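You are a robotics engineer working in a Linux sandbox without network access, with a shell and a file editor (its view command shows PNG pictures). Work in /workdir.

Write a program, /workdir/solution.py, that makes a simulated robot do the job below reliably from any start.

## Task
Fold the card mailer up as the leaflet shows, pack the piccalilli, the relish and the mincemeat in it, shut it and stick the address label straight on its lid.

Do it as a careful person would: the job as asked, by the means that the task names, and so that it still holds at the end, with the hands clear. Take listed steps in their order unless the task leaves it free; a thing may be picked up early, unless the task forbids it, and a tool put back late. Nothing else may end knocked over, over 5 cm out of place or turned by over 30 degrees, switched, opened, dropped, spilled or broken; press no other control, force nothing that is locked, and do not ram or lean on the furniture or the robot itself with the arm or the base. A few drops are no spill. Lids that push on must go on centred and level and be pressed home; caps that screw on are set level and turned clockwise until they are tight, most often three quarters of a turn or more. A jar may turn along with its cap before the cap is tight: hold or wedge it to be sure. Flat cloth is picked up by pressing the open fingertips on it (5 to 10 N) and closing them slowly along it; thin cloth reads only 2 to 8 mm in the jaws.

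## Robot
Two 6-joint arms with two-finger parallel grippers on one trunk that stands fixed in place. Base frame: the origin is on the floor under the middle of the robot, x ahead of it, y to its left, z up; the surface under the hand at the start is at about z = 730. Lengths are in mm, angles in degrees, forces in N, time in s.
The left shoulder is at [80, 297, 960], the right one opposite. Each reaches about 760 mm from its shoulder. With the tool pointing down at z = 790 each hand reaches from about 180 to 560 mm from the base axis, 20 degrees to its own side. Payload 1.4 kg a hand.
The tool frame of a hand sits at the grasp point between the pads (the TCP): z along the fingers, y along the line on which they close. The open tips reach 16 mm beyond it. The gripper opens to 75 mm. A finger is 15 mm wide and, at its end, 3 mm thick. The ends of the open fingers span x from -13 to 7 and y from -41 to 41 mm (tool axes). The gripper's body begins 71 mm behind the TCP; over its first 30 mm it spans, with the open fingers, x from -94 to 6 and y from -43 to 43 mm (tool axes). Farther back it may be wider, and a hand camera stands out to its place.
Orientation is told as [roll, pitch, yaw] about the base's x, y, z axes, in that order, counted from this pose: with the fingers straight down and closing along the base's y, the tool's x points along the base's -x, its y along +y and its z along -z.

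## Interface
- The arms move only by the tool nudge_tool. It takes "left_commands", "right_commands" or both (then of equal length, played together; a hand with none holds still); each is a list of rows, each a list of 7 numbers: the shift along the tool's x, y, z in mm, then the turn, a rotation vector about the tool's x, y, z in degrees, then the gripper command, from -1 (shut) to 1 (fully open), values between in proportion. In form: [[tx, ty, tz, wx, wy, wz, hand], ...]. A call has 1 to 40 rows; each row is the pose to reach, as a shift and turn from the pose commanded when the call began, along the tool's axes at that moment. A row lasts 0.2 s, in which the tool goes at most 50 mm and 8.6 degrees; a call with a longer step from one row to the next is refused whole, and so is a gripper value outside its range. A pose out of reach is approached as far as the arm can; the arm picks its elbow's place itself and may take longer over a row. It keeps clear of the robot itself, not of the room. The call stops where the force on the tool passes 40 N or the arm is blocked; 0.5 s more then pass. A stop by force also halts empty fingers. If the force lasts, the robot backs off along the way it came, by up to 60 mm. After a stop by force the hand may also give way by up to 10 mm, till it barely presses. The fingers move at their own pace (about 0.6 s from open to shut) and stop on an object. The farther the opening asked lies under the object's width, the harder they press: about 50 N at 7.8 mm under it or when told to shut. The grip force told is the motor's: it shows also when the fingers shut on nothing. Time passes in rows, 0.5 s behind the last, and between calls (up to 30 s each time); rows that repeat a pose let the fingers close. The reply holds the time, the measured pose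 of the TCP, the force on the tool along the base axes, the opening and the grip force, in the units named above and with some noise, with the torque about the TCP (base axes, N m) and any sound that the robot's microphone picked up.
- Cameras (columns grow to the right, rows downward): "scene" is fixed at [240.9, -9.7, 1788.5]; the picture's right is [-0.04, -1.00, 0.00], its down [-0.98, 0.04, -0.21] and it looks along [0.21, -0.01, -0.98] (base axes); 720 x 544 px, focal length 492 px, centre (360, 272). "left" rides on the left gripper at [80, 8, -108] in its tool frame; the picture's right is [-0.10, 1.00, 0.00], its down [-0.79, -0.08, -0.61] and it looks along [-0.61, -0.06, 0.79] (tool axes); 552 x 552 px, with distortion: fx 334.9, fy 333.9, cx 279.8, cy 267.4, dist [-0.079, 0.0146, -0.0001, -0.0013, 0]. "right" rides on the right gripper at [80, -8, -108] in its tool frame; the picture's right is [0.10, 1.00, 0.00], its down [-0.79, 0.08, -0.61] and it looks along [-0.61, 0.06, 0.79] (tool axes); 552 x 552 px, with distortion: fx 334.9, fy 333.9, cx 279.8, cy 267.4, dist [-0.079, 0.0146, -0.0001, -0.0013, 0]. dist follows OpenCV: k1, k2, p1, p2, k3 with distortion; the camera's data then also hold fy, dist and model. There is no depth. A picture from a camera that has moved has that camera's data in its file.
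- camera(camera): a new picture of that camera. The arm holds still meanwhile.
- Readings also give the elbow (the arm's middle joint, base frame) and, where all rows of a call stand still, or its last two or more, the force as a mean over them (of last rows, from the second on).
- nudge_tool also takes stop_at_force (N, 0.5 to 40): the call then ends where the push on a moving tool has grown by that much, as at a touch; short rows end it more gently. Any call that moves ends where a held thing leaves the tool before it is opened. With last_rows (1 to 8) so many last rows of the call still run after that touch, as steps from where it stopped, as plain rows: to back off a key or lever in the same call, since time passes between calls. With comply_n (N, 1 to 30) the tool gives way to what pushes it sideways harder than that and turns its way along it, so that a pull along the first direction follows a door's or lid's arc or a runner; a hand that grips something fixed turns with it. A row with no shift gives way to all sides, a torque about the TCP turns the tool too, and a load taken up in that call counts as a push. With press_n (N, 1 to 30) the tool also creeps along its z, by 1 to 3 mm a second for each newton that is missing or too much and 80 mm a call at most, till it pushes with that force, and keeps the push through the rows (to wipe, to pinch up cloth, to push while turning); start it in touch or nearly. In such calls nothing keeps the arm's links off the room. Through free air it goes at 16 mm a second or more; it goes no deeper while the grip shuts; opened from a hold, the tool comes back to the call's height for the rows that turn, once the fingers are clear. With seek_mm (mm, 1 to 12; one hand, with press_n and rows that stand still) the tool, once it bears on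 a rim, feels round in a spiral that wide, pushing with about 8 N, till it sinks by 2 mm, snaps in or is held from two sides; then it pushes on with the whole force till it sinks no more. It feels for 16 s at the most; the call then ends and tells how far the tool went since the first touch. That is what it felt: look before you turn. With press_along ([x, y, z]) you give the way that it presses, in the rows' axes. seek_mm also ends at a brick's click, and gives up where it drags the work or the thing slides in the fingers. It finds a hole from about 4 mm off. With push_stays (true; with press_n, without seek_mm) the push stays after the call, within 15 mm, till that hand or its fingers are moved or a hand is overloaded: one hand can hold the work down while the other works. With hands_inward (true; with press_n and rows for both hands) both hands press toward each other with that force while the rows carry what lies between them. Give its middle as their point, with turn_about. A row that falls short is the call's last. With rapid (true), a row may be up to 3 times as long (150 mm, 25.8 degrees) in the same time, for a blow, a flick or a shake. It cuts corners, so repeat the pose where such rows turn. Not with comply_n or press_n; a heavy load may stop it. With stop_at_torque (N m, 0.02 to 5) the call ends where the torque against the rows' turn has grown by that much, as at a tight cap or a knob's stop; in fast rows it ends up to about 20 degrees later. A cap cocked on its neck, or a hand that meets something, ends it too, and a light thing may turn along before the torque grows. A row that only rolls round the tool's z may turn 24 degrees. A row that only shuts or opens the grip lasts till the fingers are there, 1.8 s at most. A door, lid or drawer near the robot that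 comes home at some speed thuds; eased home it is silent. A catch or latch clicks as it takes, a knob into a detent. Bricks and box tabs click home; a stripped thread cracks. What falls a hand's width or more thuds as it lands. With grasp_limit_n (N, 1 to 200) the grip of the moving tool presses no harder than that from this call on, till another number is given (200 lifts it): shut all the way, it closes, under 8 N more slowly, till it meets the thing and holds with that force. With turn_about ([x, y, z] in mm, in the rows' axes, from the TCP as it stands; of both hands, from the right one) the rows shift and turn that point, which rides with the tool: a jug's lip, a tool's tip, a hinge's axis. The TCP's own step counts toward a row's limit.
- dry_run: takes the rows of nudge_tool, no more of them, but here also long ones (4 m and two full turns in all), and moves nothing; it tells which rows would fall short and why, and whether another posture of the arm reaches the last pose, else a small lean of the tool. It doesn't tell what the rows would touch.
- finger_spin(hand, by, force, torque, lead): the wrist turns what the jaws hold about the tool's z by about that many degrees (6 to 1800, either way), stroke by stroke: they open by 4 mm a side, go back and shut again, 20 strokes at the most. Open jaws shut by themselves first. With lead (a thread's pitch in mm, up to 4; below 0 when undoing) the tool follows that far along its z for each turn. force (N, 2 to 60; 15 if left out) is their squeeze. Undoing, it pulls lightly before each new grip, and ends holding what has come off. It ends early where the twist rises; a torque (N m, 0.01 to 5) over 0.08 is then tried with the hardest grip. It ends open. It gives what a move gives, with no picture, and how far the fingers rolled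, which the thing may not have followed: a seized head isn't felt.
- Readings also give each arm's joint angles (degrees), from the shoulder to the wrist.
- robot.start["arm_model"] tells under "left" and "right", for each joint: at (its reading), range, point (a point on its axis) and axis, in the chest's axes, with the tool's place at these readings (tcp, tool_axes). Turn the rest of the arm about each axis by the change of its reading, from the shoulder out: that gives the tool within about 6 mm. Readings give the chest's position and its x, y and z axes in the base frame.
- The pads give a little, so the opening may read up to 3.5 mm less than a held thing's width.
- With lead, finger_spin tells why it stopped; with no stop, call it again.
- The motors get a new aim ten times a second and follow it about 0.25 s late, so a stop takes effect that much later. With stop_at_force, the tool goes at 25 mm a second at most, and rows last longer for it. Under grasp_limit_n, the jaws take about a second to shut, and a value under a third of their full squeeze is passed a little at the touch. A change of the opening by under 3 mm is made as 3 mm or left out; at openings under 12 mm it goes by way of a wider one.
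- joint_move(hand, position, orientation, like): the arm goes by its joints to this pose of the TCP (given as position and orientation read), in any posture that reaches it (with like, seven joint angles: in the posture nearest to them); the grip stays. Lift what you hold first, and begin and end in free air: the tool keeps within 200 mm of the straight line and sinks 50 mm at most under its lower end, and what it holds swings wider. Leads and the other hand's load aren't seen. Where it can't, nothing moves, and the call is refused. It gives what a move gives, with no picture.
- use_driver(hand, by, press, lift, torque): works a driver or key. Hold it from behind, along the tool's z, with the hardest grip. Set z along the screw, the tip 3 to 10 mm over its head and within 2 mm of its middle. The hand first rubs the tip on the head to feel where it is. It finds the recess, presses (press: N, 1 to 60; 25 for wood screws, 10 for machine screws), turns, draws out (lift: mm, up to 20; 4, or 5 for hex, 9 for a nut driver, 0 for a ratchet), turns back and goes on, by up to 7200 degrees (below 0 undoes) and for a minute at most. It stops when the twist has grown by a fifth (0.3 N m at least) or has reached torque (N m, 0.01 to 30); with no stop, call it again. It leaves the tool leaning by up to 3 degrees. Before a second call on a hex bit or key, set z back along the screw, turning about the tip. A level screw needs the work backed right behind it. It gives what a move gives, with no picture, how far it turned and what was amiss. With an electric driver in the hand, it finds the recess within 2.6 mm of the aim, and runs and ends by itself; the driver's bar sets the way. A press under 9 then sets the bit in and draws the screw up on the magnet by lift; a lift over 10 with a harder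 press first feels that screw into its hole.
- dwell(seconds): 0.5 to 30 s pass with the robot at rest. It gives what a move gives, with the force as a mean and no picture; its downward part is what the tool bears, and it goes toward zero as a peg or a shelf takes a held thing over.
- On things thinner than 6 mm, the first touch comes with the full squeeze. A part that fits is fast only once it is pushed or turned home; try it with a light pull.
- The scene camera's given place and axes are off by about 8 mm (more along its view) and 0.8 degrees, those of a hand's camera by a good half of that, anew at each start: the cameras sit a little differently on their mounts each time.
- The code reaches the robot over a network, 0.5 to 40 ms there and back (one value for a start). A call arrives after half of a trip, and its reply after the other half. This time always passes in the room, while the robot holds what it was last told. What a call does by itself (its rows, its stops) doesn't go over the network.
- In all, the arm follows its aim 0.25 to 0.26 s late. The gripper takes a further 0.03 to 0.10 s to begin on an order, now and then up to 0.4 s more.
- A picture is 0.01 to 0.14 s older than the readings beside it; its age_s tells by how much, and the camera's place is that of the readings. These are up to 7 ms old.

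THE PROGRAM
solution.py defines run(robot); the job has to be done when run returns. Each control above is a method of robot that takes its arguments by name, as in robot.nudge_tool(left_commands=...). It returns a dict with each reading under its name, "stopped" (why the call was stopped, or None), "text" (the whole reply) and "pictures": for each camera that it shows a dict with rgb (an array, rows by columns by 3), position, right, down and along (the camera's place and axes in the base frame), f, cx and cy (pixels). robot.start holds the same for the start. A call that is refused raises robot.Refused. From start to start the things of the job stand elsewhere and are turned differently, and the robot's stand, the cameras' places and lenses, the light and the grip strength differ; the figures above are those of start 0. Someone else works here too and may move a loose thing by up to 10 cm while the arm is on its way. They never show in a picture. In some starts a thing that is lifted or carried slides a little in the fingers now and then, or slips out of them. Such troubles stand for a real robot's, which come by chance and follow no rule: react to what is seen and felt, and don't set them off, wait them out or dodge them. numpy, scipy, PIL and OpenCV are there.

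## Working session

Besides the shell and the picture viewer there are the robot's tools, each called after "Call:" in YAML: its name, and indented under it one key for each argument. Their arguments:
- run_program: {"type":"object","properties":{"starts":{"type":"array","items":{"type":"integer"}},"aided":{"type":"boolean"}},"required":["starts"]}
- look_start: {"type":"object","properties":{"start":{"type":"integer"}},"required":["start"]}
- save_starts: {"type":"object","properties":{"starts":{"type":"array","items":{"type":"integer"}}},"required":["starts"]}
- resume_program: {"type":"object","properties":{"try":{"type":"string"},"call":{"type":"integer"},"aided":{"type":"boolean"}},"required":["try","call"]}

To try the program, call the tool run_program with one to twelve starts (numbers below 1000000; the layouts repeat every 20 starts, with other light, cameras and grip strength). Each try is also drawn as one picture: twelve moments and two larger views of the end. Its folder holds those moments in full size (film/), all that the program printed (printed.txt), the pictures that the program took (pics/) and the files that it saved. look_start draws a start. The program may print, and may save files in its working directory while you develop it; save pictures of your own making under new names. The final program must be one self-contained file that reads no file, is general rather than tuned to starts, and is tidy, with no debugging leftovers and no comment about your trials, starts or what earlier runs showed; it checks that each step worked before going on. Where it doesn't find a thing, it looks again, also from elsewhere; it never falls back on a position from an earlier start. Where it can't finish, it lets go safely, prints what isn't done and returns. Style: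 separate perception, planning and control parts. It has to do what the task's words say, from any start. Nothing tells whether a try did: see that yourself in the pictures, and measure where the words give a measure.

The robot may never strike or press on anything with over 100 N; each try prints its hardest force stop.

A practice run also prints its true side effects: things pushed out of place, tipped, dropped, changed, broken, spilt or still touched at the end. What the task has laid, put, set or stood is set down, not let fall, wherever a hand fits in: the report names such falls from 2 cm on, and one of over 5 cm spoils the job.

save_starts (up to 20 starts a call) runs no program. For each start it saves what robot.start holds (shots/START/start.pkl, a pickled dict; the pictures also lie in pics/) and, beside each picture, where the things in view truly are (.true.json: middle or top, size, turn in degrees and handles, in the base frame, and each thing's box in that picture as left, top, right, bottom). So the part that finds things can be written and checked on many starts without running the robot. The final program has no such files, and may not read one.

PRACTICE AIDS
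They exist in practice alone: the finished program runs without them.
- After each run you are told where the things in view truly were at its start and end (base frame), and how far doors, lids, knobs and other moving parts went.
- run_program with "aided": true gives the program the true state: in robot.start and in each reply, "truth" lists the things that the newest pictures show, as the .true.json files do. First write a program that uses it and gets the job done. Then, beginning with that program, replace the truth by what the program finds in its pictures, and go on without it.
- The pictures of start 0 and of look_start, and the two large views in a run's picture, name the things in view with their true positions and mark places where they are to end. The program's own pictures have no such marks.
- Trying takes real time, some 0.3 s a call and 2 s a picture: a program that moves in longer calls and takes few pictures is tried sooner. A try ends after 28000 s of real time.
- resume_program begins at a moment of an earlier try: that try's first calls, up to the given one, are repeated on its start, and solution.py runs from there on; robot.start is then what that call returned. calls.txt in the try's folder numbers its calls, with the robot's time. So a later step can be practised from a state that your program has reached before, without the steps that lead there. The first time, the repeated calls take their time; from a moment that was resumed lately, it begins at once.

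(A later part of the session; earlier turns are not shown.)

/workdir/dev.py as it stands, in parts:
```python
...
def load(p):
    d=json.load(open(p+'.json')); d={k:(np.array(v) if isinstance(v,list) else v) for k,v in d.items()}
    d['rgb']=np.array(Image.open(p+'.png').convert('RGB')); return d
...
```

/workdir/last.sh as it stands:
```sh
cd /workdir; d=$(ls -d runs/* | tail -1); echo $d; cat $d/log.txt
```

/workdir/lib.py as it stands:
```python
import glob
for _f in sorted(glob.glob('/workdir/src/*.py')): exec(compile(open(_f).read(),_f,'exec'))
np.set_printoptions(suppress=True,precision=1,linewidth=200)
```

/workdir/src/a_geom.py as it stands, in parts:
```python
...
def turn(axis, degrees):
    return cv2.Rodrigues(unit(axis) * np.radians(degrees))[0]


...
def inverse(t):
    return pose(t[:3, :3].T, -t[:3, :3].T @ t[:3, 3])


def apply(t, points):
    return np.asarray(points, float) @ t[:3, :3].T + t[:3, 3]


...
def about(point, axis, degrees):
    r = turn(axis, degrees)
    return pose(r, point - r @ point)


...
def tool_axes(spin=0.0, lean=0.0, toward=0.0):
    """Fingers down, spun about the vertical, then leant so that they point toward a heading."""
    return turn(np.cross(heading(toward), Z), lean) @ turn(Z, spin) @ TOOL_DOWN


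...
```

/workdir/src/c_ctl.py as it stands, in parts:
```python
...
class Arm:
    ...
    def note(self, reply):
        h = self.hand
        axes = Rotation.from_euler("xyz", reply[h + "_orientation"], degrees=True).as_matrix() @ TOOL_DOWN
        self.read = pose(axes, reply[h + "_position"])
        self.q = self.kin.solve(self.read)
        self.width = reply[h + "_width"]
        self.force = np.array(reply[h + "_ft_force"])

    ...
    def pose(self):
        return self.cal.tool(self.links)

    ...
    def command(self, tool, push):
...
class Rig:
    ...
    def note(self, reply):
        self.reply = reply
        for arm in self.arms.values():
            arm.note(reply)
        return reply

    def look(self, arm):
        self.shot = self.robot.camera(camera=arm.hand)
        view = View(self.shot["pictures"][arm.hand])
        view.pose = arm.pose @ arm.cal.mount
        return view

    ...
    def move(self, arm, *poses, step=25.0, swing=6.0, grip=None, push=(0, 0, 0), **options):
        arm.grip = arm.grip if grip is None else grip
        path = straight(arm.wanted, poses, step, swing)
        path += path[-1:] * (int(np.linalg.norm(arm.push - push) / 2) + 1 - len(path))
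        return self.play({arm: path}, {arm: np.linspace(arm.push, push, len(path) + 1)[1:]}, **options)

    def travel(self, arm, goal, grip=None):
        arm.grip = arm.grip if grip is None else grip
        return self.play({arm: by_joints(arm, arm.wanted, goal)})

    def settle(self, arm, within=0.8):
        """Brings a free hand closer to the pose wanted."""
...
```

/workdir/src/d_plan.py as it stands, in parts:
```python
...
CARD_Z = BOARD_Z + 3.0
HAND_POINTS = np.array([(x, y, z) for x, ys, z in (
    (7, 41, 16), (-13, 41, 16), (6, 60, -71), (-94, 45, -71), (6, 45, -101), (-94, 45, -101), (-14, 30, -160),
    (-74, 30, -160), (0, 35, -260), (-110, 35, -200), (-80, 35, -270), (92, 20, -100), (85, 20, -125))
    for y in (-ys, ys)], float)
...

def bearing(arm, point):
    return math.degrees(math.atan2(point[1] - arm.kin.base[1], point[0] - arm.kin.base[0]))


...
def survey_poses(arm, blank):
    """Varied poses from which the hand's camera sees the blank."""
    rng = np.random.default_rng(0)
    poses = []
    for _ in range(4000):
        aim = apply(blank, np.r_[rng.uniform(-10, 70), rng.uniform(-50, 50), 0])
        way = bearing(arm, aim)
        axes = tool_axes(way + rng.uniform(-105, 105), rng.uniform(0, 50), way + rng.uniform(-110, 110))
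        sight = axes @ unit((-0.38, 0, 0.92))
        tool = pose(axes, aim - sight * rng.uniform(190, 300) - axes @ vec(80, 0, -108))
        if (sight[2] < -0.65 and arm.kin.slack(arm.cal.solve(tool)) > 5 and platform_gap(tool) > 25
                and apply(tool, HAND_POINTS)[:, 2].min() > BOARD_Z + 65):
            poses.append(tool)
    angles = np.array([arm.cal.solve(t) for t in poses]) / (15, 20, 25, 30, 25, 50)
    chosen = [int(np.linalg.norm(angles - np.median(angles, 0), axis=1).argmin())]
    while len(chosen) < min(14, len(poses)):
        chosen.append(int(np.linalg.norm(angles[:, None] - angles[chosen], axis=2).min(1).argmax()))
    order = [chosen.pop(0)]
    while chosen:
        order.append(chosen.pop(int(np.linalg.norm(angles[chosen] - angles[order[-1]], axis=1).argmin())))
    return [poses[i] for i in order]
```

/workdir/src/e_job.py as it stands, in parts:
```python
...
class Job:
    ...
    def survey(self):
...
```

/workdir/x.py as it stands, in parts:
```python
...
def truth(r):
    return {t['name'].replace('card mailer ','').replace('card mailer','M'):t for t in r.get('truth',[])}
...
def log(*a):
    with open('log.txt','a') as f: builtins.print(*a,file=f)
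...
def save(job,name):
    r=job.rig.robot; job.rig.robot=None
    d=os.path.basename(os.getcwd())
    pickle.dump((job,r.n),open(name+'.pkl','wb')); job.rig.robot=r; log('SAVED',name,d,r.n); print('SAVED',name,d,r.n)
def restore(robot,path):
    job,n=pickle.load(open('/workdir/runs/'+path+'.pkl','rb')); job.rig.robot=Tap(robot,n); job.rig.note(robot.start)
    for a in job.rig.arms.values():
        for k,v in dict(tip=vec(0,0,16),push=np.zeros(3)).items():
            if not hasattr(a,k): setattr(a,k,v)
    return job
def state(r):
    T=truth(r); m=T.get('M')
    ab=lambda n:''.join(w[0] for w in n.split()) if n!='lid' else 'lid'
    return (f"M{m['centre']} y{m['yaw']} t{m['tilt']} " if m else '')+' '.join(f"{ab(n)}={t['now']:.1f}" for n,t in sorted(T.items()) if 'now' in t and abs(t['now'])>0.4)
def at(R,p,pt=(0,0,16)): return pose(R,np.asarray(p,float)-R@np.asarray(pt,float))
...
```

```bash
cd /workdir && python - <<'E'
s=open('src/d_plan.py').read()
a=s.index('HAND_POINTS'); b=s.index('def bearing')
s=s[:a]+'''

class Block:
    """A box-shaped obstacle."""

    def __init__(self, frame, xs, ys, zs):
        low, high = np.sort(np.array([xs, ys, zs], float), 1).T
        self.frame, self.half = frame @ pose(None, (low + high) / 2), (high - low) / 2

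    def distance(self, points):
        d = np.abs((points - self.frame[:3, 3]) @ self.frame[:3, :3]) - self.half
        return np.sqrt(np.sum(np.maximum(d, 0) ** 2, -1)) + np.minimum(d.max(-1), 0)

    def edges(self, spacing):
        axes = [np.linspace(-h, h, int(2 * h / spacing) + 2) for h in self.half]
        grid = np.stack(np.meshgrid(*axes), -1).reshape(-1, 3)
        return apply(self.frame, grid[(np.abs(grid) == self.half).sum(1) >= 2])


PLATFORM = Block(np.eye(4), (-200, 162), (-425, 425), (796, 856))
WRIST = vec(-44, 0, -150)
FINGER_SECTIONS = np.array([(16, -8, 7, 3.2), (4, -11, 7, 4), (-8, -16, 7, 6.5), (-20, -22, 7, 10), (-32, -32, 6, 14),
                            (-44, -48, 5, 19), (-56, -72, 4, 25), (-70, -86, 2, 28)], float)


def hand_blocks(tool, width):
    blocks = [Block(tool, (-94, 6), (-43, 43), (-101, -71)), Block(tool, (-74, -14), (-30, 30), (-196, -101)),
              Block(tool, (64, 94), (-22, 22), (-126, -96)), Block(tool, (0, 70), (-9, 9), (-122, -108))]
    for side in (-1, 1):
        for (z0, *_), (z1, x0, x1, thick) in zip(FINGER_SECTIONS[[0, 2, 4]], FINGER_SECTIONS[[1, 3, 6]]):
            blocks.append(Block(tool, (x0, x1), (side * width / 2, side * (width / 2 + thick)), (z0, z1 - 12)))
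    return blocks


def finger_points(width):
    return np.array([(x, side * (width / 2 + y), z) for z, x0, x1, thick in FINGER_SECTIONS
                     for x in (x0, x1) for y in (0, thick) for side in (-1, 1)])


BODY_POINTS = np.vstack([block.edges(24) for block in hand_blocks(np.eye(4), 0)[:4]])


def hand_points(width):
    return np.vstack([finger_points(width), BODY_POINTS])


def platform_gap(tool, width=75.0):
    """How far the hand stays from the platform that carries the arms."""
    return PLATFORM.distance(apply(tool, hand_points(width))).min()


def hands_gap(tool, width, other, other_width):
    points = apply(tool, hand_points(width))
    return min(np.linalg.norm(apply(tool, WRIST) - apply(other, WRIST)) - 145,
               *(block.distance(points).min() for block in hand_blocks(other, other_width)))


'''+s[b:]
s=s.replace('apply(tool, HAND_POINTS)[:, 2].min()','apply(tool, hand_points(75))[:, 2].min()')
open('src/d_plan.py','w').write(s)
E
cat > t.py <<'E'
from x import *
job,n=pickle.load(open('runs/006_start2/survey.pkl','rb'))
B=job.box; L_,R_=job.left,job.right
for a in (L_,R_): a.tip=vec(7,0,16); a.push=np.zeros(3)
def cmd(a,R,p,pt,f=(0,0,0)):
    a.tip=vec(*pt); return a.command(at(R,apply(B,p),pt),vec(*f))
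for RL,pl in ((tool_axes(-50,35,-70),(35,40,0)),(tool_axes(-60,42,-80),(25,60,0))):
  TL=cmd(L_,RL,pl,(7,0,16),(-4,0,-18))
  print('low',apply(at(RL,apply(B,pl),(7,0,16)),BODY_POINTS)[:,2].min())
  for name,R,pt,w in (('corner',turn(Y,-5)@tool_axes(90,25,90),(7,-3.2,16),0),('flat',tool_axes(90,0,0),(0,-3.2,16),0),('open',tool_axes(90,0,0),(0,37.5,16),75),('10',tool_axes(90,10,90),(0,-3.2,16),0)):
    out=[]
    for p,f in (((-111,-50,50),(0,0,0)),((-111,-50,-3),(0,0,0)),((-104,-50,-3),(6,0,0)),((-90,-50,35),(3,0,0)),((-30,-50,35),(0,0,0))):
        T=cmd(R_,R,p,pt,f); out.append((round(platform_gap(T,w)),round(hands_gap(T,w,TL,0))))
    print(name,out)
E
python t.py
```

```text
low 782.537443282518
corner [(25, 107), (12, 84), (55, 58), (67, 64), (106, 65)]
flat [(35, 48), (20, 24), (59, 5), (71, 32), (112, 12)]
open [(44, 38), (38, 1), (86, -10), (89, 22), (130, 14)]
10 [(36, 75), (20, 46), (62, 28), (73, 51), (113, 38)]
low 765.4937781409228
corner [(24, 121), (12, 91), (55, 76), (67, 86), (106, 89)]
flat [(35, 69), (20, 49), (59, 18), (71, 54), (112, 39)]
open [(44, 58), (38, 18), (86, 16), (89, 46), (130, 40)]
10 [(36, 92), (20, 62), (62, 40), (73, 73), (113, 62)]
```

```bash
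cd /workdir && cat > solution.py <<'E'
import sys; sys.path.insert(0,'/workdir')
from x import *
def run(robot):
    job=restore(robot,'006_start2/survey'); rig=job.rig; R_=job.right; L_=job.left
    B=job.box; Bi=inverse(B)
    def rep(a,s=''): log(s,rig.reply['time'],a.hand[0],'tip',apply(Bi,a.at),'want',apply(Bi@a.wanted,a.tip),'F',a.force,state(rig.reply)[1:])
    def go(a,R,*ps,**k): rig.move(a,*[at(R,apply(B,p),a.tip) for p in ps],**k); rep(a)
    RL=tool_axes(-60,42,-80); L_.tip=vec(7,0,16)
    rig.travel(L_,at(RL,apply(B,(25,60,70)),L_.tip),grip=-1)
    rig.move(L_,at(RL,apply(B,(25,60,6)),L_.tip)); go(L_,RL,(25,60,0),step=2); go(L_,RL,(25,60,0),push=(-2,0,-18))
    for name,R,pt,g,f in (('flat closed',tool_axes(90,3,90),(0,-3.2,16),-1,6),):
        log('==',name); R_.tip=vec(*pt)
        rig.travel(R_,at(R,apply(B,(-100,-70,130)),R_.tip),grip=g)
        rig.move(R_,at(R,apply(B,(-110,-50,40)),R_.tip),at(R,apply(B,(-110,-50,8)),R_.tip))
        go(R_,R,(-109,-50,-3),step=2,push=(0,0,-1))
        go(R_,R,(-104,-50,-3),step=2,push=(2,0,-1))
        go(R_,R,(-104,-50,-3),step=2,push=(f,0,-1))
        for z in (-2,0,2,5,9): go(R_,R,(-104,-50,z),step=2,push=(f,0,1))
        for i in range(2): rig.note(rig.robot.dwell(seconds=2)); rep(R_)
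        rig.look(R_)
E
```

```text
(no output)
```

Call:
resume_program:
  try: "006_start2"
  call: 62
  aided: true

```text
start 2: the program ran to its end; ended at 192 s after 17 calls; force stops 0; side effects: parcel is still touched; picture: runs/019_start2/film.png
truly, at the start (base frame, mm): card mailer middle [347.0, -30.0, 740.0], turned -90.0 degrees; piccalilli middle [340.0, 287.0, 758.0], turned 177.0 degrees; card mailer inside top [351.0, -30.0, 742.0], turned -90.0 degrees; relish middle [282.0, 208.0, 758.0], turned -91.0 degrees; mincemeat middle [600.0, 274.0, 758.0], turned -96.0 degrees; address label middle [461.0, -365.0, 814.0], turned -90.0 degrees; card mailer left inner wall middle [348.0, 147.0, 740.0], turned to -0.0 degrees (shut 90.0, open 0.0); card mailer right outer wall middle [346.0, -147.0, 740.0], turned to 0.0 degrees (shut 90.0, open 0.0); card mailer right front ear middle [270.0, -139.0, 740.0], turned to -0.0 degrees (shut 90.0, open 0.0); card mailer front wall middle [269.0, -29.0, 740.0], turned to 0.0 degrees (shut 90.0, open 0.0); card mailer right wall top middle [346.0, -177.0, 740.0], turned to -0.0 degrees (shut 90.0, open 0.0); card mailer left wall top middle [348.0, 118.0, 740.0], turned to -0.0 degrees (shut 90.0, open 0.0); card mailer right inner wall middle [346.0, -206.0, 740.0], turned to -0.0 degrees (shut 90.0, open 0.0); card mailer right back ear middle [423.0, -140.0, 740.0], turned to 0.0 degrees (shut 90.0, open 0.0); card mailer left outer wall middle [347.0, 88.0, 740.0], turned to 0.0 degrees (shut 90.0, open 0.0); card mailer back wall middle [425.0, -30.0, 740.0], turned to -0.0 degrees (shut 90.0, open 0.0)
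truly, at the end (base frame, mm): card mailer middle [347.0, -30.0, 740.0], turned -90.0 degrees; piccalilli middle [340.0, 287.0, 758.0], turned 177.0 degrees; card mailer inside top [351.0, -30.0, 742.0], turned -90.0 degrees; relish middle [282.0, 208.0, 758.0], turned -91.0 degrees; mincemeat middle [600.0, 274.0, 758.0], turned -96.0 degrees; address label middle [461.0, -365.0, 814.0], turned -90.0 degrees; card mailer front wall middle [270.0, -30.0, 741.0], turned to 0.9 degrees (shut 90.0, open 0.0); card mailer left outer wall middle [347.0, 88.0, 740.0], turned to 0.0 degrees (shut 90.0, open 0.0); card mailer left back ear middle [424.0, 80.0, 740.0], turned to 0.0 degrees (shut 90.0, open 0.0); parcel project board middle [414.0, -30.0, 734.0], turned -90.0 degrees; card mailer right front ear middle [271.0, -140.0, 741.0], turned to -0.0 degrees (shut 90.0, open 0.0); card mailer back wall middle [426.0, -30.0, 740.0], turned to 0.0 degrees (shut 90.0, open 0.0); card mailer left wall top middle [347.0, 117.0, 741.0], turned to -0.0 degrees (shut 90.0, open 0.0); card mailer left inner wall middle [347.0, 146.0, 741.0], turned to -0.0 degrees (shut 90.0, open 0.0); card mailer right outer wall middle [348.0, -147.0, 740.0], turned to 0.0 degrees (shut 90.0, open 0.0); card mailer left lid wing middle [502.0, 69.0, 740.0], turned to 0.0 degrees (shut 90.0, open 0.0)
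truly, parts that move: card mailer left inner wall turns from 90 (shut) to 0 (open) degrees: -0 at the start, -0 to -0 on the way, -0 at the end; card mailer right outer wall turns from 90 (shut) to 0 (open) degrees: 0 at the start, 0 to 0 on the way, 0 at the end; card mailer right front ear turns from 90 (shut) to 0 (open) degrees: -0 at the start, -0 to -0 on the way, -0 at the end; card mailer front wall turns from 90 (shut) to 0 (open) degrees: 0 at the start, 0 to 3.6 on the way, 0.9 at the end; card mailer right wall top turns from 90 (shut) to 0 (open) degrees: -0 at the start, -0 to -0 on the way, -0 at the end; card mailer left wall top turns from 90 (shut) to 0 (open) degrees: -0 at the start, -0 to -0 on the way, -0 at the end; card mailer right inner wall turns from 90 (shut) to 0 (open) degrees: -0 at the start, -0 to -0 on the way, -0 at the end; card mailer right back ear turns from 90 (shut) to 0 (open) degrees: 0 at the start, 0 to 0 on the way, 0 at the end
```

```bash
cd /workdir && sh last.sh
```

```text
runs/019_start2
 164.6 l tip [21.8 58.4  0.3] want [25. 60. -0.] F [-0.3  0.8  3. ] [347.0, -30.0, 740.0] y-90.0 t0 
 167.6 l tip [21.  57.3  0.4] want [25. 60. -0.] F [-0.6  1.2 23.8] [347.0, -30.0, 740.0] y-90.0 t0 
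== flat closed
 177.9 r tip [-112.5  -48.9   -2.3] want [-109.  -50.   -3.] F [-0.5 -0.1  3.9] [347.0, -30.0, 740.0] y-90.0 t0 
 179.4 r tip [-103.   -47.7   -1.3] want [-104.  -50.   -3.] F [-6.  -3.8  3.8] [347.0, -30.0, 740.0] y-90.0 t0 
 180.9 r tip [-103.7  -49.1   -1.5] want [-104.  -50.   -3.] F [-9.2 -4.4  2.3] [347.0, -30.0, 740.0] y-90.0 t0 
 182.3 r tip [-103.5  -49.8   -2.3] want [-104.  -50.   -2.] F [-7.5 -0.6 -2.5] [347.0, -30.0, 740.0] y-90.0 t0 
 183.5 r tip [-103.5  -50.2   -0.9] want [-104.  -50.   -0.] F [-5.9 -1.  -4.2] [347.0, -30.0, 740.0] y-90.0 t0 fw=1.4
 184.7 r tip [-102.8  -50.2    1.3] want [-104.  -50.    2.] F [-5.6  0.8 -5. ] [347.0, -30.0, 740.0] y-90.0 t0 fw=3.6
 186.0 r tip [-66.7 -36.   16. ] want [-104.  -50.    5.] F [-1.3  0.7 -2.4] [347.0, -30.0, 740.0] y-90.0 t0 fw=0.9
 187.3 r tip [-65.8 -34.6  17.6] want [-104.  -50.    9.] F [ 0.5  0.6 -3.3] [347.0, -30.0, 740.0] y-90.0 t0 fw=0.9
 189.9 r tip [-65.8 -34.6  17.8] want [-104.  -50.    9.] F [-1.5  0.6 -3.6] [347.0, -30.0, 740.0] y-90.0 t0 fw=0.9
 192.4 r tip [-65.8 -34.6  17.8] want [-104.  -50.    9.] F [-1.1  0.7 -3.7] [347.0, -30.0, 740.0] y-90.0 t0 fw=0.9
```

```bash
cd /workdir && cat > solution.py <<'E'
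import sys; sys.path.insert(0,'/workdir')
from x import *
def run(robot):
    job=restore(robot,'006_start2/survey'); rig=job.rig; a=job.right
    B=job.box; Bi=inverse(B)
    def rep(s=''): log(s,rig.reply['time'],'in',apply(Bi@a.pose,(0,-a.width/2,16)),'out',apply(Bi@a.pose,(0,a.width/2,16)),'w',a.width,rig.reply['right_grip_force'],'F',a.force,state(rig.reply)[1:])
    def go(roll,p,w,**k):
        a.tip=vec(0,-w/2-1.6,16); rig.move(a,at(turn(Y,roll)@tool_axes(90,0,0),apply(B,p),a.tip),grip=w/37.5-1,**k); rep(roll)
    a.tip=vec(0,-39,16)
    rig.travel(a,at(tool_axes(90,0,0),apply(B,(-20,-50,130)),a.tip),grip=1)
    go(-2.5,(-33,-30,8),75); rig.settle(a); a.trim*=0
    go(-2.5,(-33,-30,0),75,step=2); go(-3,(-33,-30,0),75,push=(0,0,-14))
    go(-3,(-33,-30,0),69,push=(0,0,-14))
    go(-3,(-33,-30,0),65,push=(0,0,-14))
    for r in (0,3,6,10,15,20,25,30): go(r,(-33,-30,0),65 if r<12 else 62,push=(0,0,-14),swing=2)
    rig.look(a)
    go(30,(-33,-30,0),75,push=(0,0,-14))
    rig.note(rig.robot.dwell(seconds=5)); rep()
    save(job,'a')
E
```

```text
(no output)
```

Call:
resume_program:
  try: "006_start2"
  call: 62
  aided: true

```text
start 2: the program ran to its end; ended at 190 s after 17 calls; force stops 0; side effects: parcel is still touched; picture: runs/020_start2/film.png
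truly, at the start (base frame, mm): card mailer middle [347.0, -30.0, 740.0], turned -90.0 degrees; piccalilli middle [340.0, 287.0, 758.0], turned 177.0 degrees; card mailer inside top [351.0, -30.0, 742.0], turned -90.0 degrees; relish middle [282.0, 208.0, 758.0], turned -91.0 degrees; mincemeat middle [600.0, 274.0, 758.0], turned -96.0 degrees; address label middle [461.0, -365.0, 814.0], turned -90.0 degrees; card mailer left inner wall middle [348.0, 147.0, 740.0], turned to -0.0 degrees (shut 90.0, open 0.0); card mailer right outer wall middle [346.0, -147.0, 740.0], turned to 0.0 degrees (shut 90.0, open 0.0); card mailer right front ear middle [270.0, -139.0, 740.0], turned to -0.0 degrees (shut 90.0, open 0.0); card mailer front wall middle [269.0, -29.0, 740.0], turned to 0.0 degrees (shut 90.0, open 0.0); card mailer right wall top middle [346.0, -177.0, 740.0], turned to -0.0 degrees (shut 90.0, open 0.0); card mailer left wall top middle [348.0, 118.0, 740.0], turned to -0.0 degrees (shut 90.0, open 0.0); card mailer right inner wall middle [346.0, -206.0, 740.0], turned to -0.0 degrees (shut 90.0, open 0.0); card mailer right back ear middle [423.0, -140.0, 740.0], turned to 0.0 degrees (shut 90.0, open 0.0); card mailer left outer wall middle [347.0, 88.0, 740.0], turned to 0.0 degrees (shut 90.0, open 0.0); card mailer back wall middle [425.0, -30.0, 740.0], turned to -0.0 degrees (shut 90.0, open 0.0)
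truly, at the end (base frame, mm): card mailer middle [346.0, -30.0, 740.0], turned -90.0 degrees; piccalilli middle [340.0, 287.0, 758.0], turned 177.0 degrees; card mailer inside top [350.0, -30.0, 742.0], turned -90.0 degrees; relish middle [282.0, 208.0, 758.0], turned -91.0 degrees; mincemeat middle [600.0, 274.0, 758.0], turned -96.0 degrees; address label middle [461.0, -365.0, 814.0], turned -90.0 degrees; card mailer front wall middle [269.0, -29.0, 741.0], turned to 1.2 degrees (shut 90.0, open 0.0); card mailer right front ear middle [269.0, -139.0, 741.0], turned to 0.1 degrees (shut 90.0, open 0.0); card mailer right outer wall middle [346.0, -147.0, 741.0], turned to 0.1 degrees (shut 90.0, open 0.0); card mailer right wall top middle [345.0, -177.0, 741.0], turned to -0.0 degrees (shut 90.0, open 0.0); parcel project board middle [414.0, -30.0, 734.0], turned -90.0 degrees; card mailer left front ear middle [270.0, 81.0, 741.0], turned to 0.0 degrees (shut 90.0, open 0.0); card mailer back wall middle [424.0, -30.0, 740.0], turned to -0.0 degrees (shut 90.0, open 0.0); card mailer right inner wall middle [345.0, -206.0, 741.0], turned to -0.0 degrees (shut 90.0, open 0.0); card mailer left outer wall middle [347.0, 88.0, 741.0], turned to 0.1 degrees (shut 90.0, open 0.0); card mailer right back ear middle [422.0, -140.0, 740.0], turned to 0.0 degrees (shut 90.0, open 0.0)
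truly, parts that move: card mailer left inner wall turns from 90 (shut) to 0 (open) degrees: -0 at the start, -0 to -0 on the way, -0 at the end; card mailer right outer wall turns from 90 (shut) to 0 (open) degrees: 0 at the start, 0 to 0.1 on the way, 0.1 at the end; card mailer right front ear turns from 90 (shut) to 0 (open) degrees: -0 at the start, -0 to 0.1 on the way, 0.1 at the end; card mailer front wall turns from 90 (shut) to 0 (open) degrees: 0 at the start, 0 to 1.2 on the way, 1.2 at the end; card mailer right wall top turns from 90 (shut) to 0 (open) degrees: -0 at the start, -0 to -0 on the way, -0 at the end; card mailer left wall top turns from 90 (shut) to 0 (open) degrees: -0 at the start, -0 to -0 on the way, -0 at the end; card mailer right inner wall turns from 90 (shut) to 0 (open) degrees: -0 at the start, -0 to -0 on the way, -0 at the end; card mailer right back ear turns from 90 (shut) to 0 (open) degrees: 0 at the start, 0 to 0 on the way, 0 at the end
SAVED a 020_start2 79
```

```bash
cd /workdir && sh last.sh
```

```text
runs/020_start2
-2.5 164.5 in [-34.9 -30.7   7.8] out [-109.9  -30.7    4.7] w 75.1 0.2 F [ 1.  -0.2  2.7] [347.0, -30.0, 740.0] y-90.0 t0 
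-2.5 166.5 in [-34.  -29.3   1. ] out [-109.   -29.2   -2.3] w 75.1 0.2 F [ 0.7 -0.2  3.2] [347.0, -30.0, 740.0] y-90.0 t0 
-3 169.0 in [-34.6 -27.3   2. ] out [-109.   -27.6   -1.7] w 74.5 0.1 F [ 4.8  3.1 15.8] [347.0, -30.0, 740.0] y-90.0 t0 
-3 170.2 in [-39.4 -27.9   1. ] out [-107.7  -28.3   -1.9] w 68.4 0.2 F [-4.9 -1.7 16.2] [346.0, -30.0, 740.0] y-90.0 t0 
-3 171.3 in [-39.4 -27.9   0.8] out [-104.7  -28.4   -1.8] w 65.3 0.0 F [-4.  -2.2 14.9] [346.0, -30.0, 740.0] y-90.0 t0 
0 172.6 in [-39.4 -28.2   1. ] out [-104.6  -28.6    2.1] w 65.2 0.0 F [-5.5 -1.7 16.8] [346.0, -30.0, 740.0] y-90.0 t0 fw=1.2
3 174.0 in [-39.5 -28.2   1.2] out [-104.6  -28.6    5.3] w 65.2 0.1 F [-5.8 -2.  15.6] [346.0, -30.0, 740.0] y-90.0 t0 fw=1.2
6 175.3 in [-39.6 -28.4   1.2] out [-104.3  -28.7    8.8] w 65.2 0.1 F [-6.3 -1.3 16. ] [346.0, -30.0, 740.0] y-90.0 t0 fw=1.2
10 176.7 in [-39.8 -28.5   1.4] out [-103.6  -28.8   14. ] w 65.0 0.1 F [-5.  -1.7 16.1] [346.0, -30.0, 740.0] y-90.0 t0 fw=1.2
15 178.2 in [-40.  -28.5   1.7] out [-99.2 -28.7  18.6] w 61.6 0.2 F [-5.6 -2.1 15.1] [346.0, -30.0, 740.0] y-90.0 t0 fw=1.2
20 179.8 in [-40.2 -28.9   2. ] out [-97.5 -29.   24.1] w 61.4 0.0 F [-5.4 -3.1 15.7] [346.0, -30.0, 740.0] y-90.0 t0 fw=1.2
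25 181.3 in [-40.2 -28.9   2.4] out [-95.4 -28.9  29.3] w 61.4 0.1 F [-6.  -4.2 15.8] [346.0, -30.0, 740.0] y-90.0 t0 fw=1.2
30 182.9 in [-40.3 -29.3   2.5] out [-92.6 -29.   34.3] w 61.2 0.1 F [-6.1 -3.7 14.4] [346.0, -30.0, 740.0] y-90.0 t0 fw=1.2
30 184.1 in [-40.  -29.3   2.9] out [-103.4  -28.8   41.5] w 74.2 0.0 F [ 5.4  2.5 14.1] [346.0, -30.0, 740.0] y-90.0 t0 fw=1.2
 189.6 in [-40.  -29.3   2.9] out [-103.4  -28.8   41.5] w 74.2 0.0 F [ 5.3  2.6 14.3] [346.0, -30.0, 740.0] y-90.0 t0 fw=1.2
SAVED a 020_start2 79
```

```bash
cd /workdir && python - <<'E'
s=open('solution.py').read()
a=s.index("    go(-3,(-33,-30,0),69"); b=s.index("    rig.look(a)")
s=s[:a]+'''    def go2(roll,p,w,cmd,**k):
        a.tip=vec(0,-w/2-1.6,16); rig.move(a,at(turn(Y,roll)@tool_axes(90,0,0),apply(B,p),a.tip),grip=cmd/37.5-1,**k); rep(roll)
    go2(-3,(-35,-30,0),67,67,push=(0,0,-14))
    go2(-3,(-37,-30,0),65,56,push=(0,0,-14),grasp_limit_n=8,rest=6)
    for r in (0,3,6,10,15,20,25,30): go2(r,(-37,-30,0),a.width,56,push=(0,0,-14),swing=2)
'''+s[b:]
open('solution.py','w').write(s)
E
```

```text
(no output)
```

Call:
resume_program:
  try: "006_start2"
  call: 62
  aided: true

```text
start 2: the program ran to its end; ended at 191 s after 17 calls; force stops 0; side effects: parcel is still touched; picture: runs/021_start2/film.png
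truly, at the start (base frame, mm): card mailer middle [347.0, -30.0, 740.0], turned -90.0 degrees; piccalilli middle [340.0, 287.0, 758.0], turned 177.0 degrees; card mailer inside top [351.0, -30.0, 742.0], turned -90.0 degrees; relish middle [282.0, 208.0, 758.0], turned -91.0 degrees; mincemeat middle [600.0, 274.0, 758.0], turned -96.0 degrees; address label middle [461.0, -365.0, 814.0], turned -90.0 degrees; card mailer left inner wall middle [348.0, 147.0, 740.0], turned to -0.0 degrees (shut 90.0, open 0.0); card mailer right outer wall middle [346.0, -147.0, 740.0], turned to 0.0 degrees (shut 90.0, open 0.0); card mailer right front ear middle [270.0, -139.0, 740.0], turned to -0.0 degrees (shut 90.0, open 0.0); card mailer front wall middle [269.0, -29.0, 740.0], turned to 0.0 degrees (shut 90.0, open 0.0); card mailer right wall top middle [346.0, -177.0, 740.0], turned to -0.0 degrees (shut 90.0, open 0.0); card mailer left wall top middle [348.0, 118.0, 740.0], turned to -0.0 degrees (shut 90.0, open 0.0); card mailer right inner wall middle [346.0, -206.0, 740.0], turned to -0.0 degrees (shut 90.0, open 0.0); card mailer right back ear middle [423.0, -140.0, 740.0], turned to 0.0 degrees (shut 90.0, open 0.0); card mailer left outer wall middle [347.0, 88.0, 740.0], turned to 0.0 degrees (shut 90.0, open 0.0); card mailer back wall middle [425.0, -30.0, 740.0], turned to -0.0 degrees (shut 90.0, open 0.0)
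truly, at the end (base frame, mm): card mailer middle [347.0, -29.0, 740.0], turned -90.0 degrees; piccalilli middle [340.0, 287.0, 758.0], turned 177.0 degrees; card mailer inside top [351.0, -29.0, 742.0], turned -90.0 degrees; relish middle [282.0, 208.0, 758.0], turned -91.0 degrees; mincemeat middle [600.0, 274.0, 758.0], turned -96.0 degrees; address label middle [461.0, -365.0, 814.0], turned -90.0 degrees; card mailer front wall middle [269.0, -29.0, 740.0], turned to 0.0 degrees (shut 90.0, open 0.0); card mailer right front ear middle [270.0, -139.0, 741.0], turned to 0.1 degrees (shut 90.0, open 0.0); card mailer right outer wall middle [346.0, -147.0, 741.0], turned to 0.1 degrees (shut 90.0, open 0.0); card mailer right wall top middle [346.0, -177.0, 741.0], turned to -0.0 degrees (shut 90.0, open 0.0); parcel project board middle [414.0, -30.0, 734.0], turned -90.0 degrees; card mailer left front ear middle [271.0, 81.0, 741.0], turned to 0.0 degrees (shut 90.0, open 0.0); card mailer back wall middle [425.0, -30.0, 740.0], turned to -0.0 degrees (shut 90.0, open 0.0); card mailer right inner wall middle [346.0, -206.0, 741.0], turned to -0.0 degrees (shut 90.0, open 0.0); card mailer left outer wall middle [348.0, 88.0, 741.0], turned to 0.0 degrees (shut 90.0, open 0.0); card mailer right back ear middle [423.0, -140.0, 741.0], turned to 0.1 degrees (shut 90.0, open 0.0)
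truly, parts that move: card mailer left inner wall turns from 90 (shut) to 0 (open) degrees: -0 at the start, -0 to -0 on the way, -0 at the end; card mailer right outer wall turns from 90 (shut) to 0 (open) degrees: 0 at the start, 0 to 0.1 on the way, 0.1 at the end; card mailer right front ear turns from 90 (shut) to 0 (open) degrees: -0 at the start, -0 to 0.1 on the way, 0.1 at the end; card mailer front wall turns from 90 (shut) to 0 (open) degrees: 0 at the start, 0 to 10.5 on the way, 0 at the end; card mailer right wall top turns from 90 (shut) to 0 (open) degrees: -0 at the start, -0 to -0 on the way, -0 at the end; card mailer left wall top turns from 90 (shut) to 0 (open) degrees: -0 at the start, -0 to -0 on the way, -0 at the end; card mailer right inner wall turns from 90 (shut) to 0 (open) degrees: -0 at the start, -0 to -0 on the way, -0 at the end; card mailer right back ear turns from 90 (shut) to 0 (open) degrees: 0 at the start, 0 to 0.1 on the way, 0.1 at the end
SAVED a 021_start2 79
```

```bash
cd /workdir && sh last.sh
```

```text
runs/021_start2
-2.5 164.5 in [-35.1 -30.4   7.8] out [-110.1  -30.5    4.5] w 75.1 0.2 F [ 1.  -0.1  2.8] [347.0, -30.0, 740.0] y-90.0 t0 
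-2.5 166.5 in [-33.8 -29.3   1.2] out [-108.9  -29.3   -2.4] w 75.1 0.2 F [ 0.7 -0.2  3.2] [347.0, -30.0, 740.0] y-90.0 t0 
-3 169.0 in [-34.5 -27.5   1.9] out [-108.9  -27.8   -1.8] w 74.5 0.1 F [ 4.8  3.1 15.7] [347.0, -30.0, 740.0] y-90.0 t0 
-3 170.2 in [-39.7 -28.2   1. ] out [-106.   -28.5   -1.7] w 66.4 0.0 F [-3.9 -1.7 16.3] [346.0, -30.0, 740.0] y-90.0 t0 
-3 172.1 in [-39.  -27.8   1.4] out [-103.9  -28.2   -1.7] w 65.0 7.1 F [ 2.5  4.  14.9] [346.0, -30.0, 740.0] y-90.0 t0 
0 173.4 in [-40.  -28.2   1. ] out [-104.8  -28.7    0.8] w 64.8 6.6 F [-5.  -2.5 15.9] [346.0, -30.0, 740.0] y-90.0 t0 fw=3.2
3 174.8 in [-40.1 -28.4   1.1] out [-104.6  -28.7    4.2] w 64.6 6.1 F [-4.6 -2.7 15.7] [346.0, -30.0, 740.0] y-90.0 t0 fw=6.8
6 176.1 in [-40.  -28.3   1.3] out [-104.1  -28.6    7.7] w 64.4 5.6 F [-5.5 -3.  15.3] [346.0, -30.0, 740.0] y-90.0 t0 fw=10.5
10 178.0 in [-42.5 -28.2   1.4] out [-98.3 -28.7  11.5] w 56.7 0.0 F [-2.  -0.3 15.4] [347.0, -29.0, 740.0] y-90.0 t0 
15 179.5 in [-43.  -28.4   1.5] out [-97.3 -28.6  16.8] w 56.5 0.2 F [-6.2 -2.7 16.5] [347.0, -29.0, 740.0] y-90.0 t0 
20 181.1 in [-43.  -28.7   2.2] out [-95.6 -28.9  22.1] w 56.3 0.1 F [-5.6 -2.3 15.8] [347.0, -29.0, 740.0] y-90.0 t0 
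25 182.6 in [-43.1 -28.8   2.3] out [-93.7 -28.9  26.9] w 56.3 0.1 F [-5.7 -3.  15.5] [347.0, -29.0, 740.0] y-90.0 t0 
30 184.2 in [-43.1 -29.1   2.8] out [-91.5 -29.   31.4] w 56.2 0.0 F [-7.1 -3.1 15.3] [347.0, -29.0, 740.0] y-90.0 t0 
30 185.3 in [-42.9 -29.1   2.6] out [-106.   -28.7   41.9] w 74.3 0.2 F [ 6.   3.9 13.9] [347.0, -29.0, 740.0] y-90.0 t0 
 190.9 in [-42.9 -29.1   2.6] out [-106.   -28.7   41.8] w 74.3 0.1 F [ 5.6  3.9 13.7] [347.0, -29.0, 740.0] y-90.0 t0 
SAVED a 021_start2 79
```

```bash
cd /workdir && python - <<'E'
s=open('solution.py').read()
a=s.index("    go2(-3,(-35,-30,0),67"); b=s.index("    rig.look(a)")
s=s[:a]+'''    go2(-3,(-35,-30,0),67,67,push=(0,0,-26))
    go2(-3,(-37,-30,0),65,52,push=(0,0,-26),grasp_limit_n=17,rest=6)
    for r in (0,3,6,10,15,20,25,30): go2(r,(-37,-30,0),a.width,52,push=(0,0,-26),swing=2)
'''+s[b:]
open('solution.py','w').write(s)
E
```

```text
(no output)
```

Call:
resume_program:
  try: "006_start2"
  call: 62
  aided: true

```text
start 2: the program ran to its end; ended at 196 s after 20 calls; force stops 0; side effects: parcel is still touched; picture: runs/022_start2/film.png
truly, at the start (base frame, mm): card mailer middle [347.0, -30.0, 740.0], turned -90.0 degrees; piccalilli middle [340.0, 287.0, 758.0], turned 177.0 degrees; card mailer inside top [351.0, -30.0, 742.0], turned -90.0 degrees; relish middle [282.0, 208.0, 758.0], turned -91.0 degrees; mincemeat middle [600.0, 274.0, 758.0], turned -96.0 degrees; address label middle [461.0, -365.0, 814.0], turned -90.0 degrees; card mailer left inner wall middle [348.0, 147.0, 740.0], turned to -0.0 degrees (shut 90.0, open 0.0); card mailer right outer wall middle [346.0, -147.0, 740.0], turned to 0.0 degrees (shut 90.0, open 0.0); card mailer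 right front ear middle [270.0, -139.0, 740.0], turned to -0.0 degrees (shut 90.0, open 0.0); card mailer front wall middle [269.0, -29.0, 740.0], turned to 0.0 degrees (shut 90.0, open 0.0); card mailer right wall top middle [346.0, -177.0, 740.0], turned to -0.0 degrees (shut 90.0, open 0.0); card mailer left wall top middle [348.0, 118.0, 740.0], turned to -0.0 degrees (shut 90.0, open 0.0); card mailer right inner wall middle [346.0, -206.0, 740.0], turned to -0.0 degrees (shut 90.0, open 0.0); card mailer right back ear middle [423.0, -140.0, 740.0], turned to 0.0 degrees (shut 90.0, open 0.0); card mailer left outer wall middle [347.0, 88.0, 740.0], turned to 0.0 degrees (shut 90.0, open 0.0); card mailer back wall middle [425.0, -30.0, 740.0], turned to -0.0 degrees (shut 90.0, open 0.0)
truly, at the end (base frame, mm): card mailer middle [349.0, -29.0, 740.0], turned -90.0 degrees; piccalilli middle [340.0, 287.0, 758.0], turned 177.0 degrees; card mailer inside top [353.0, -29.0, 742.0], turned -90.0 degrees; relish middle [282.0, 208.0, 758.0], turned -91.0 degrees; mincemeat middle [600.0, 274.0, 758.0], turned -96.0 degrees; address label middle [461.0, -365.0, 814.0], turned -90.0 degrees; card mailer front wall middle [272.0, -29.0, 746.0], turned to 13.1 degrees (shut 90.0, open 0.0); card mailer right front ear middle [272.0, -139.0, 746.0], turned to 0.1 degrees (shut 90.0, open 0.0); card mailer right outer wall middle [348.0, -147.0, 741.0], turned to 0.4 degrees (shut 90.0, open 0.0); card mailer right wall top middle [348.0, -177.0, 741.0], turned to -0.0 degrees (shut 90.0, open 0.0); card mailer left front ear middle [273.0, 81.0, 746.0], turned to 0.1 degrees (shut 90.0, open 0.0); parcel project board middle [414.0, -30.0, 734.0], turned -90.0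 degrees; card mailer back wall middle [427.0, -30.0, 741.0], turned to 0.0 degrees (shut 90.0, open 0.0); card mailer right inner wall middle [348.0, -206.0, 741.0], turned to -0.0 degrees (shut 90.0, open 0.0); card mailer left outer wall middle [349.0, 88.0, 741.0], turned to 0.1 degrees (shut 90.0, open 0.0); card mailer right back ear middle [425.0, -140.0, 741.0], turned to 0.1 degrees (shut 90.0, open 0.0)
truly, parts that move: card mailer left inner wall turns from 90 (shut) to 0 (open) degrees: -0 at the start, -0 to -0 on the way, -0 at the end; card mailer right outer wall turns from 90 (shut) to 0 (open) degrees: 0 at the start, 0 to 0.4 on the way, 0.4 at the end; card mailer right front ear turns from 90 (shut) to 0 (open) degrees: -0 at the start, -0 to 0.1 on the way, 0.1 at the end; card mailer front wall turns from 90 (shut) to 0 (open) degrees: 0 at the start, 0 to 34.8 on the way, 13.1 at the end; card mailer right wall top turns from 90 (shut) to 0 (open) degrees: -0 at the start, -0 to -0 on the way, -0 at the end; card mailer left wall top turns from 90 (shut) to 0 (open) degrees: -0 at the start, -0 to -0 on the way, 0 at the end; card mailer right inner wall turns from 90 (shut) to 0 (open) degrees: -0 at the start, -0 to -0 on the way, -0 at the end; card mailer right back ear turns from 90 (shut) to 0 (open) degrees: 0 at the start, 0 to 0.1 on the way, 0.1 at the end
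SAVED a 022_start2 82
```

```bash
cd /workdir && sh last.sh
```

```text
runs/022_start2
-2.5 164.5 in [-35.  -30.7   7.7] out [-110.1  -30.9    4.8] w 75.1 0.2 F [ 0.8 -0.6  2.9] [347.0, -30.0, 740.0] y-90.0 t0 
-2.5 169.9 in [-35.  -30.6   1.2] out [-110.1  -30.8   -2.3] w 75.1 0.1 F [ 0.7 -1.1  3.1] [347.0, -30.0, 740.0] y-90.0 t0 
-3 172.4 in [-35.8 -29.5   1.9] out [-110.3  -29.8   -1.8] w 74.5 0.1 F [ 2.4 -0.2 15.2] [347.0, -30.0, 740.0] y-90.0 t0 
-3 174.8 in [-40.9 -29.8   0.6] out [-107.3  -30.2   -1.8] w 66.4 0.1 F [-3.8 -0.2 27.7] [346.0, -30.0, 740.0] y-90.0 t0 
-3 176.7 in [-41.2 -30.8   1.3] out [-104.6  -31.2   -1.5] w 63.5 14.6 F [ 1.7  3.5 27.7] [346.0, -30.0, 740.0] y-90.0 t0 
0 178.1 in [-40.6 -29.7   1.4] out [-104.   -30.2    1.2] w 63.4 13.0 F [-4.6  0.2 27.6] [346.0, -30.0, 740.0] y-90.0 t0 fw=3.1
3 179.4 in [-40.5 -29.7   1.7] out [-103.6  -30.1    4.8] w 63.2 15.2 F [-4.5 -0.7 27.5] [346.0, -30.0, 740.0] y-90.0 t0 fw=6.7
6 180.7 in [-40.7 -29.8   2.5] out [-103.4  -30.1    8.8] w 63.0 13.6 F [-4.3 -1.4 28. ] [346.0, -30.0, 740.0] y-90.0 t0 fw=10.3
10 182.1 in [-41.1 -30.    2.3] out [-102.8  -30.2   13.1] w 62.6 14.2 F [-4.1 -0.4 28. ] [346.0, -30.0, 740.0] y-90.0 t0 fw=15.3
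15 183.6 in [-41.6 -30.5   2.8] out [-101.5  -30.6   19.3] w 62.1 13.6 F [-4.2 -1.9 28. ] [346.0, -30.0, 740.0] y-90.0 t0 fw=21.8
20 185.2 in [-42.1 -30.5   3.4] out [-99.8 -30.5  24.9] w 61.6 15.5 F [-4.4 -2.8 28.1] [346.0, -30.0, 740.0] y-90.0 t0 fw=27.7
25 186.7 in [-45.2 -31.1   3.9] out [-97.8 -30.8  29.7] w 58.5 10.8 F [-4.6 -0.9 25.6] [346.0, -30.0, 740.0] y-90.0 t0 fw=33.3
30 188.2 in [-49.9 -32.    3.8] out [-94.4 -31.6  31.5] w 52.4 4.2 F [-6.1 -2.4 26.3] [349.0, -29.0, 740.0] y-90.0 t0 fw=34.8
30 190.6 in [-48.5 -31.1   2.7] out [-110.7  -30.5   43. ] w 74.2 0.1 F [ 2.8  2.1 13.5] [349.0, -29.0, 740.0] y-90.0 t0 fw=13.1
 196.2 in [-48.6 -31.1   2.6] out [-110.9  -30.5   43.1] w 74.3 0.2 F [ 2.3  0.6 12.9] [349.0, -29.0, 740.0] y-90.0 t0 fw=13.1
SAVED a 022_start2 82
```

```bash
cd /workdir && cat > solution.py <<'E'
import sys; sys.path.insert(0,'/workdir')
from x import *
def run(robot):
    job=restore(robot,'022_start2/a'); rig=job.rig; a=job.right
    job.box=job.box@pose(None,(2,1,0))
    B=job.box; Bi=inverse(B)
    def rep(s=''): log(s,'in',apply(Bi@a.pose,(0,-a.width/2,16)),'out',apply(Bi@a.pose,(0,a.width/2,16)),'w',a.width,rig.reply['right_grip_force'],'F',a.force,state(rig.reply)[1:])
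    def fw(): return truth(rig.reply)['front wall']['now']
    def P(roll,p,w): return at(turn(Y,roll)@tool_axes(90,0,0),apply(B,p),(0,-w/2-1.6,16))
    L=52.5
    rig.move(a,P(30,(-40,-30,25),75),grip=1)
    for k in range(4):
        t0=np.radians(fw()); h=L*np.sin(t0)-1.5-1.5*np.cos(t0); out=L*np.cos(t0)+1.5*np.sin(t0)
        if fw()>60: break
        ins=min(69-out,40); w0=ins+out; p=(-51.5+ins+1.6,-30,0)
        rig.move(a,P(0,np.add(p,(0,0,15)),75),grip=1); a.tip=vec(0,-39,16)
        rig.move(a,P(0,np.add(p,(0,0,5)),75)); rig.move(a,P(0,p,75),step=2); rig.move(a,P(0,p,75),push=(0,0,-24)); rep('down')
        a.tip=vec(0,-w0/2-1.6,16)
        rig.move(a,P(0,p,w0),push=(0,0,-24),grip=-1,grasp_limit_n=10,rest=7); rep('pinch')
        last=0
        for th in np.arange(fw(),125,1.):
            t=np.radians(th); C=vec(ins+L*np.cos(t)+1.5*np.sin(t),L*np.sin(t)-1.5-1.5*np.cos(t)); w=np.sqrt(max(C@C-h*h,1)); phi=np.degrees(np.arctan2(C[1],C[0])-np.arctan2(h,w))
            if phi>last+7.5:
                last=phi; a.tip=vec(0,-w/2-1.6,16); rig.move(a,P(phi,p,w),push=(0,0,-24),swing=2); rep(f'th {th:.0f} phi {phi:.0f} w {w:.0f}')
                if phi>22: break
        rig.move(a,P(last,p,75),push=(0,0,-5),grip=1); rig.move(a,P(last,np.add(p,(0,0,10)),75)); rep('rest')
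    # face pinch
    R0=tool_axes(90,0,0)
    rig.move(a,at(R0,apply(B,(-51.5,-30,25)),(0,0,16)),grip=1); a.tip=vec(0,0,16)
    rig.move(a,at(R0,apply(B,(-51.5,-30,12)),(0,0,16)));rep('astride')
    save(job,'b')
    for top in (0,15,30,45):
        rig.move(a,at(R0,apply(B,(-51.5,-30,12)),(0,0,16)),grip=-1,grasp_limit_n=40,rest=7); rep('face')
        T=about(apply(B,(-51.5,0,-1.5)),B[:3,1],top)@at(R0,apply(B,(-51.5,-30,12)),(0,0,16))
        rig.move(a,T,push=(0,0,-10),swing=3); rep(f'top {top} lag {a.lag}')
        rig.move(a,at(R0,apply(B,(-51.5,-30,12)),(0,0,16)),grip=1,swing=5); rep('rest')
        rig.note(rig.robot.dwell(seconds=10)); rep('10s')
    save(job,'a')
E
```

```text
(no output)
```

Call:
resume_program:
  try: "022_start2"
  call: 82
  aided: true

```text
start 2: the program crashed; ended at 348 s after 56 calls; force stops 0; side effects: parcel front is still touched; picture: runs/023_start2/film.png
truly, at the start (base frame, mm): card mailer middle [347.0, -30.0, 740.0], turned -90.0 degrees; piccalilli middle [340.0, 287.0, 758.0], turned 177.0 degrees; card mailer inside top [351.0, -30.0, 742.0], turned -90.0 degrees; relish middle [282.0, 208.0, 758.0], turned -91.0 degrees; mincemeat middle [600.0, 274.0, 758.0], turned -96.0 degrees; address label middle [461.0, -365.0, 814.0], turned -90.0 degrees; card mailer left inner wall middle [348.0, 147.0, 740.0], turned to -0.0 degrees (shut 90.0, open 0.0); card mailer right outer wall middle [346.0, -147.0, 740.0], turned to 0.0 degrees (shut 90.0, open 0.0); card mailer right front ear middle [270.0, -139.0, 740.0], turned to -0.0 degrees (shut 90.0, open 0.0); card mailer front wall middle [269.0, -29.0, 740.0], turned to 0.0 degrees (shut 90.0, open 0.0); card mailer right wall top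 middle [346.0, -177.0, 740.0], turned to -0.0 degrees (shut 90.0, open 0.0); card mailer left wall top middle [348.0, 118.0, 740.0], turned to -0.0 degrees (shut 90.0, open 0.0); card mailer right inner wall middle [346.0, -206.0, 740.0], turned to -0.0 degrees (shut 90.0, open 0.0); card mailer right back ear middle [423.0, -140.0, 740.0], turned to 0.0 degrees (shut 90.0, open 0.0); card mailer left outer wall middle [347.0, 88.0, 740.0], turned to 0.0 degrees (shut 90.0, open 0.0); card mailer back wall middle [425.0, -30.0, 740.0], turned to -0.0 degrees (shut 90.0, open 0.0)
truly, at the end (base frame, mm): card mailer middle [401.0, -30.0, 743.0], turned -90.0 degrees; piccalilli middle [340.0, 287.0, 758.0], turned 177.0 degrees; card mailer inside top [405.0, -30.0, 744.0], turned -90.0 degrees; relish middle [282.0, 208.0, 758.0], turned -91.0 degrees; mincemeat middle [600.0, 274.0, 758.0], turned -96.0 degrees; address label middle [461.0, -365.0, 814.0], turned -90.0 degrees; card mailer front wall middle [324.0, -31.0, 746.0], turned to 15.5 degrees (shut 90.0, open 0.0); card mailer right front ear middle [326.0, -140.0, 746.0], turned to 0.1 degrees (shut 90.0, open 0.0); parcel project board middle [414.0, -30.0, 734.0], turned -90.0 degrees; card mailer right outer wall middle [402.0, -148.0, 743.0], turned to 0.3 degrees (shut 90.0, open 0.0); card mailer right wall top middle [402.0, -177.0, 743.0], turned to -0.1 degrees (shut 90.0, open 0.0); card mailer left outer wall middle [400.0, 87.0, 743.0], turned to 0.2 degrees (shut 90.0, open 0.0); card mailer right inner wall middle [402.0, -206.0, 743.0], turned to -0.0 degrees (shut 90.0, open 0.0); card mailer back wall middle [479.0, -30.0, 746.0], turned to -1.0 degrees (shut 90.0, open 0.0); card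 mailer right back ear middle [478.0, -139.0, 746.0], turned to 0.2 degrees (shut 90.0, open 0.0); card mailer left wall top middle [400.0, 117.0, 743.0], turned to -0.0 degrees (shut 90.0, open 0.0)
truly, parts that move: card mailer left inner wall turns from 90 (shut) to 0 (open) degrees: -0 at the start, -0 to -0 on the way, -0 at the end; card mailer right outer wall turns from 90 (shut) to 0 (open) degrees: 0 at the start, 0 to 2.7 on the way, 0.3 at the end; card mailer right front ear turns from 90 (shut) to 0 (open) degrees: -0 at the start, -0 to 0.1 on the way, 0.1 at the end; card mailer front wall turns from 90 (shut) to 0 (open) degrees: 0 at the start, 0 to 54.2 on the way, 15.5 at the end; card mailer right wall top turns from 90 (shut) to 0 (open) degrees: -0 at the start, -0.1 to -0 on the way, -0.1 at the end; card mailer left wall top turns from 90 (shut) to 0 (open) degrees: -0 at the start, -0 to -0 on the way, -0 at the end; card mailer right inner wall turns from 90 (shut) to 0 (open) degrees: -0 at the start, -0 to -0 on the way, -0 at the end; card mailer right back ear turns from 90 (shut) to 0 (open) degrees: 0 at the start, 0 to 0.2 on the way, 0.2 at the end
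SAVED b 023_start2 125
Traceback (most recent call last):
  File "solution.py", line 35, in run
    rig.move(a,T,push=(0,0,-10),swing=3); rep(f'top {top} lag {a.lag}')
    ~~~~~~~~^^^^^^^^^^^^^^^^^^^^^^^^^^^^
  File "/workdir/src/c_ctl.py", line 170, in move
    return self.play({arm: path}, {arm: np.linspace(arm.push, push, len(path) + 1)[1:]}, **options)
           ~~~~~~~~~^^^^^^^^^^^^^^^^^^^^^^^^^^^^^^^^^^^^^^^^^^^^^^^^^^^^^^^^^^^^^^^^^^^^^^^^^^^^^^^
  File "/workdir/src/c_ctl.py", line 150, in play
    commands = {arm: [arm.command(*aim) for aim in zip(path, pushes[arm])] for arm, path in paths.items()}
                      ~~~~~~~~~~~^^^^^^
  File "/workdir/src/c_ctl.py", line 71, in command
    raise Trouble(f"the {self.hand} hand cannot reach {np.round(tool[:3, 3])}")
lib.Trouble: the right hand cannot reach [312. -58. 762.]
```

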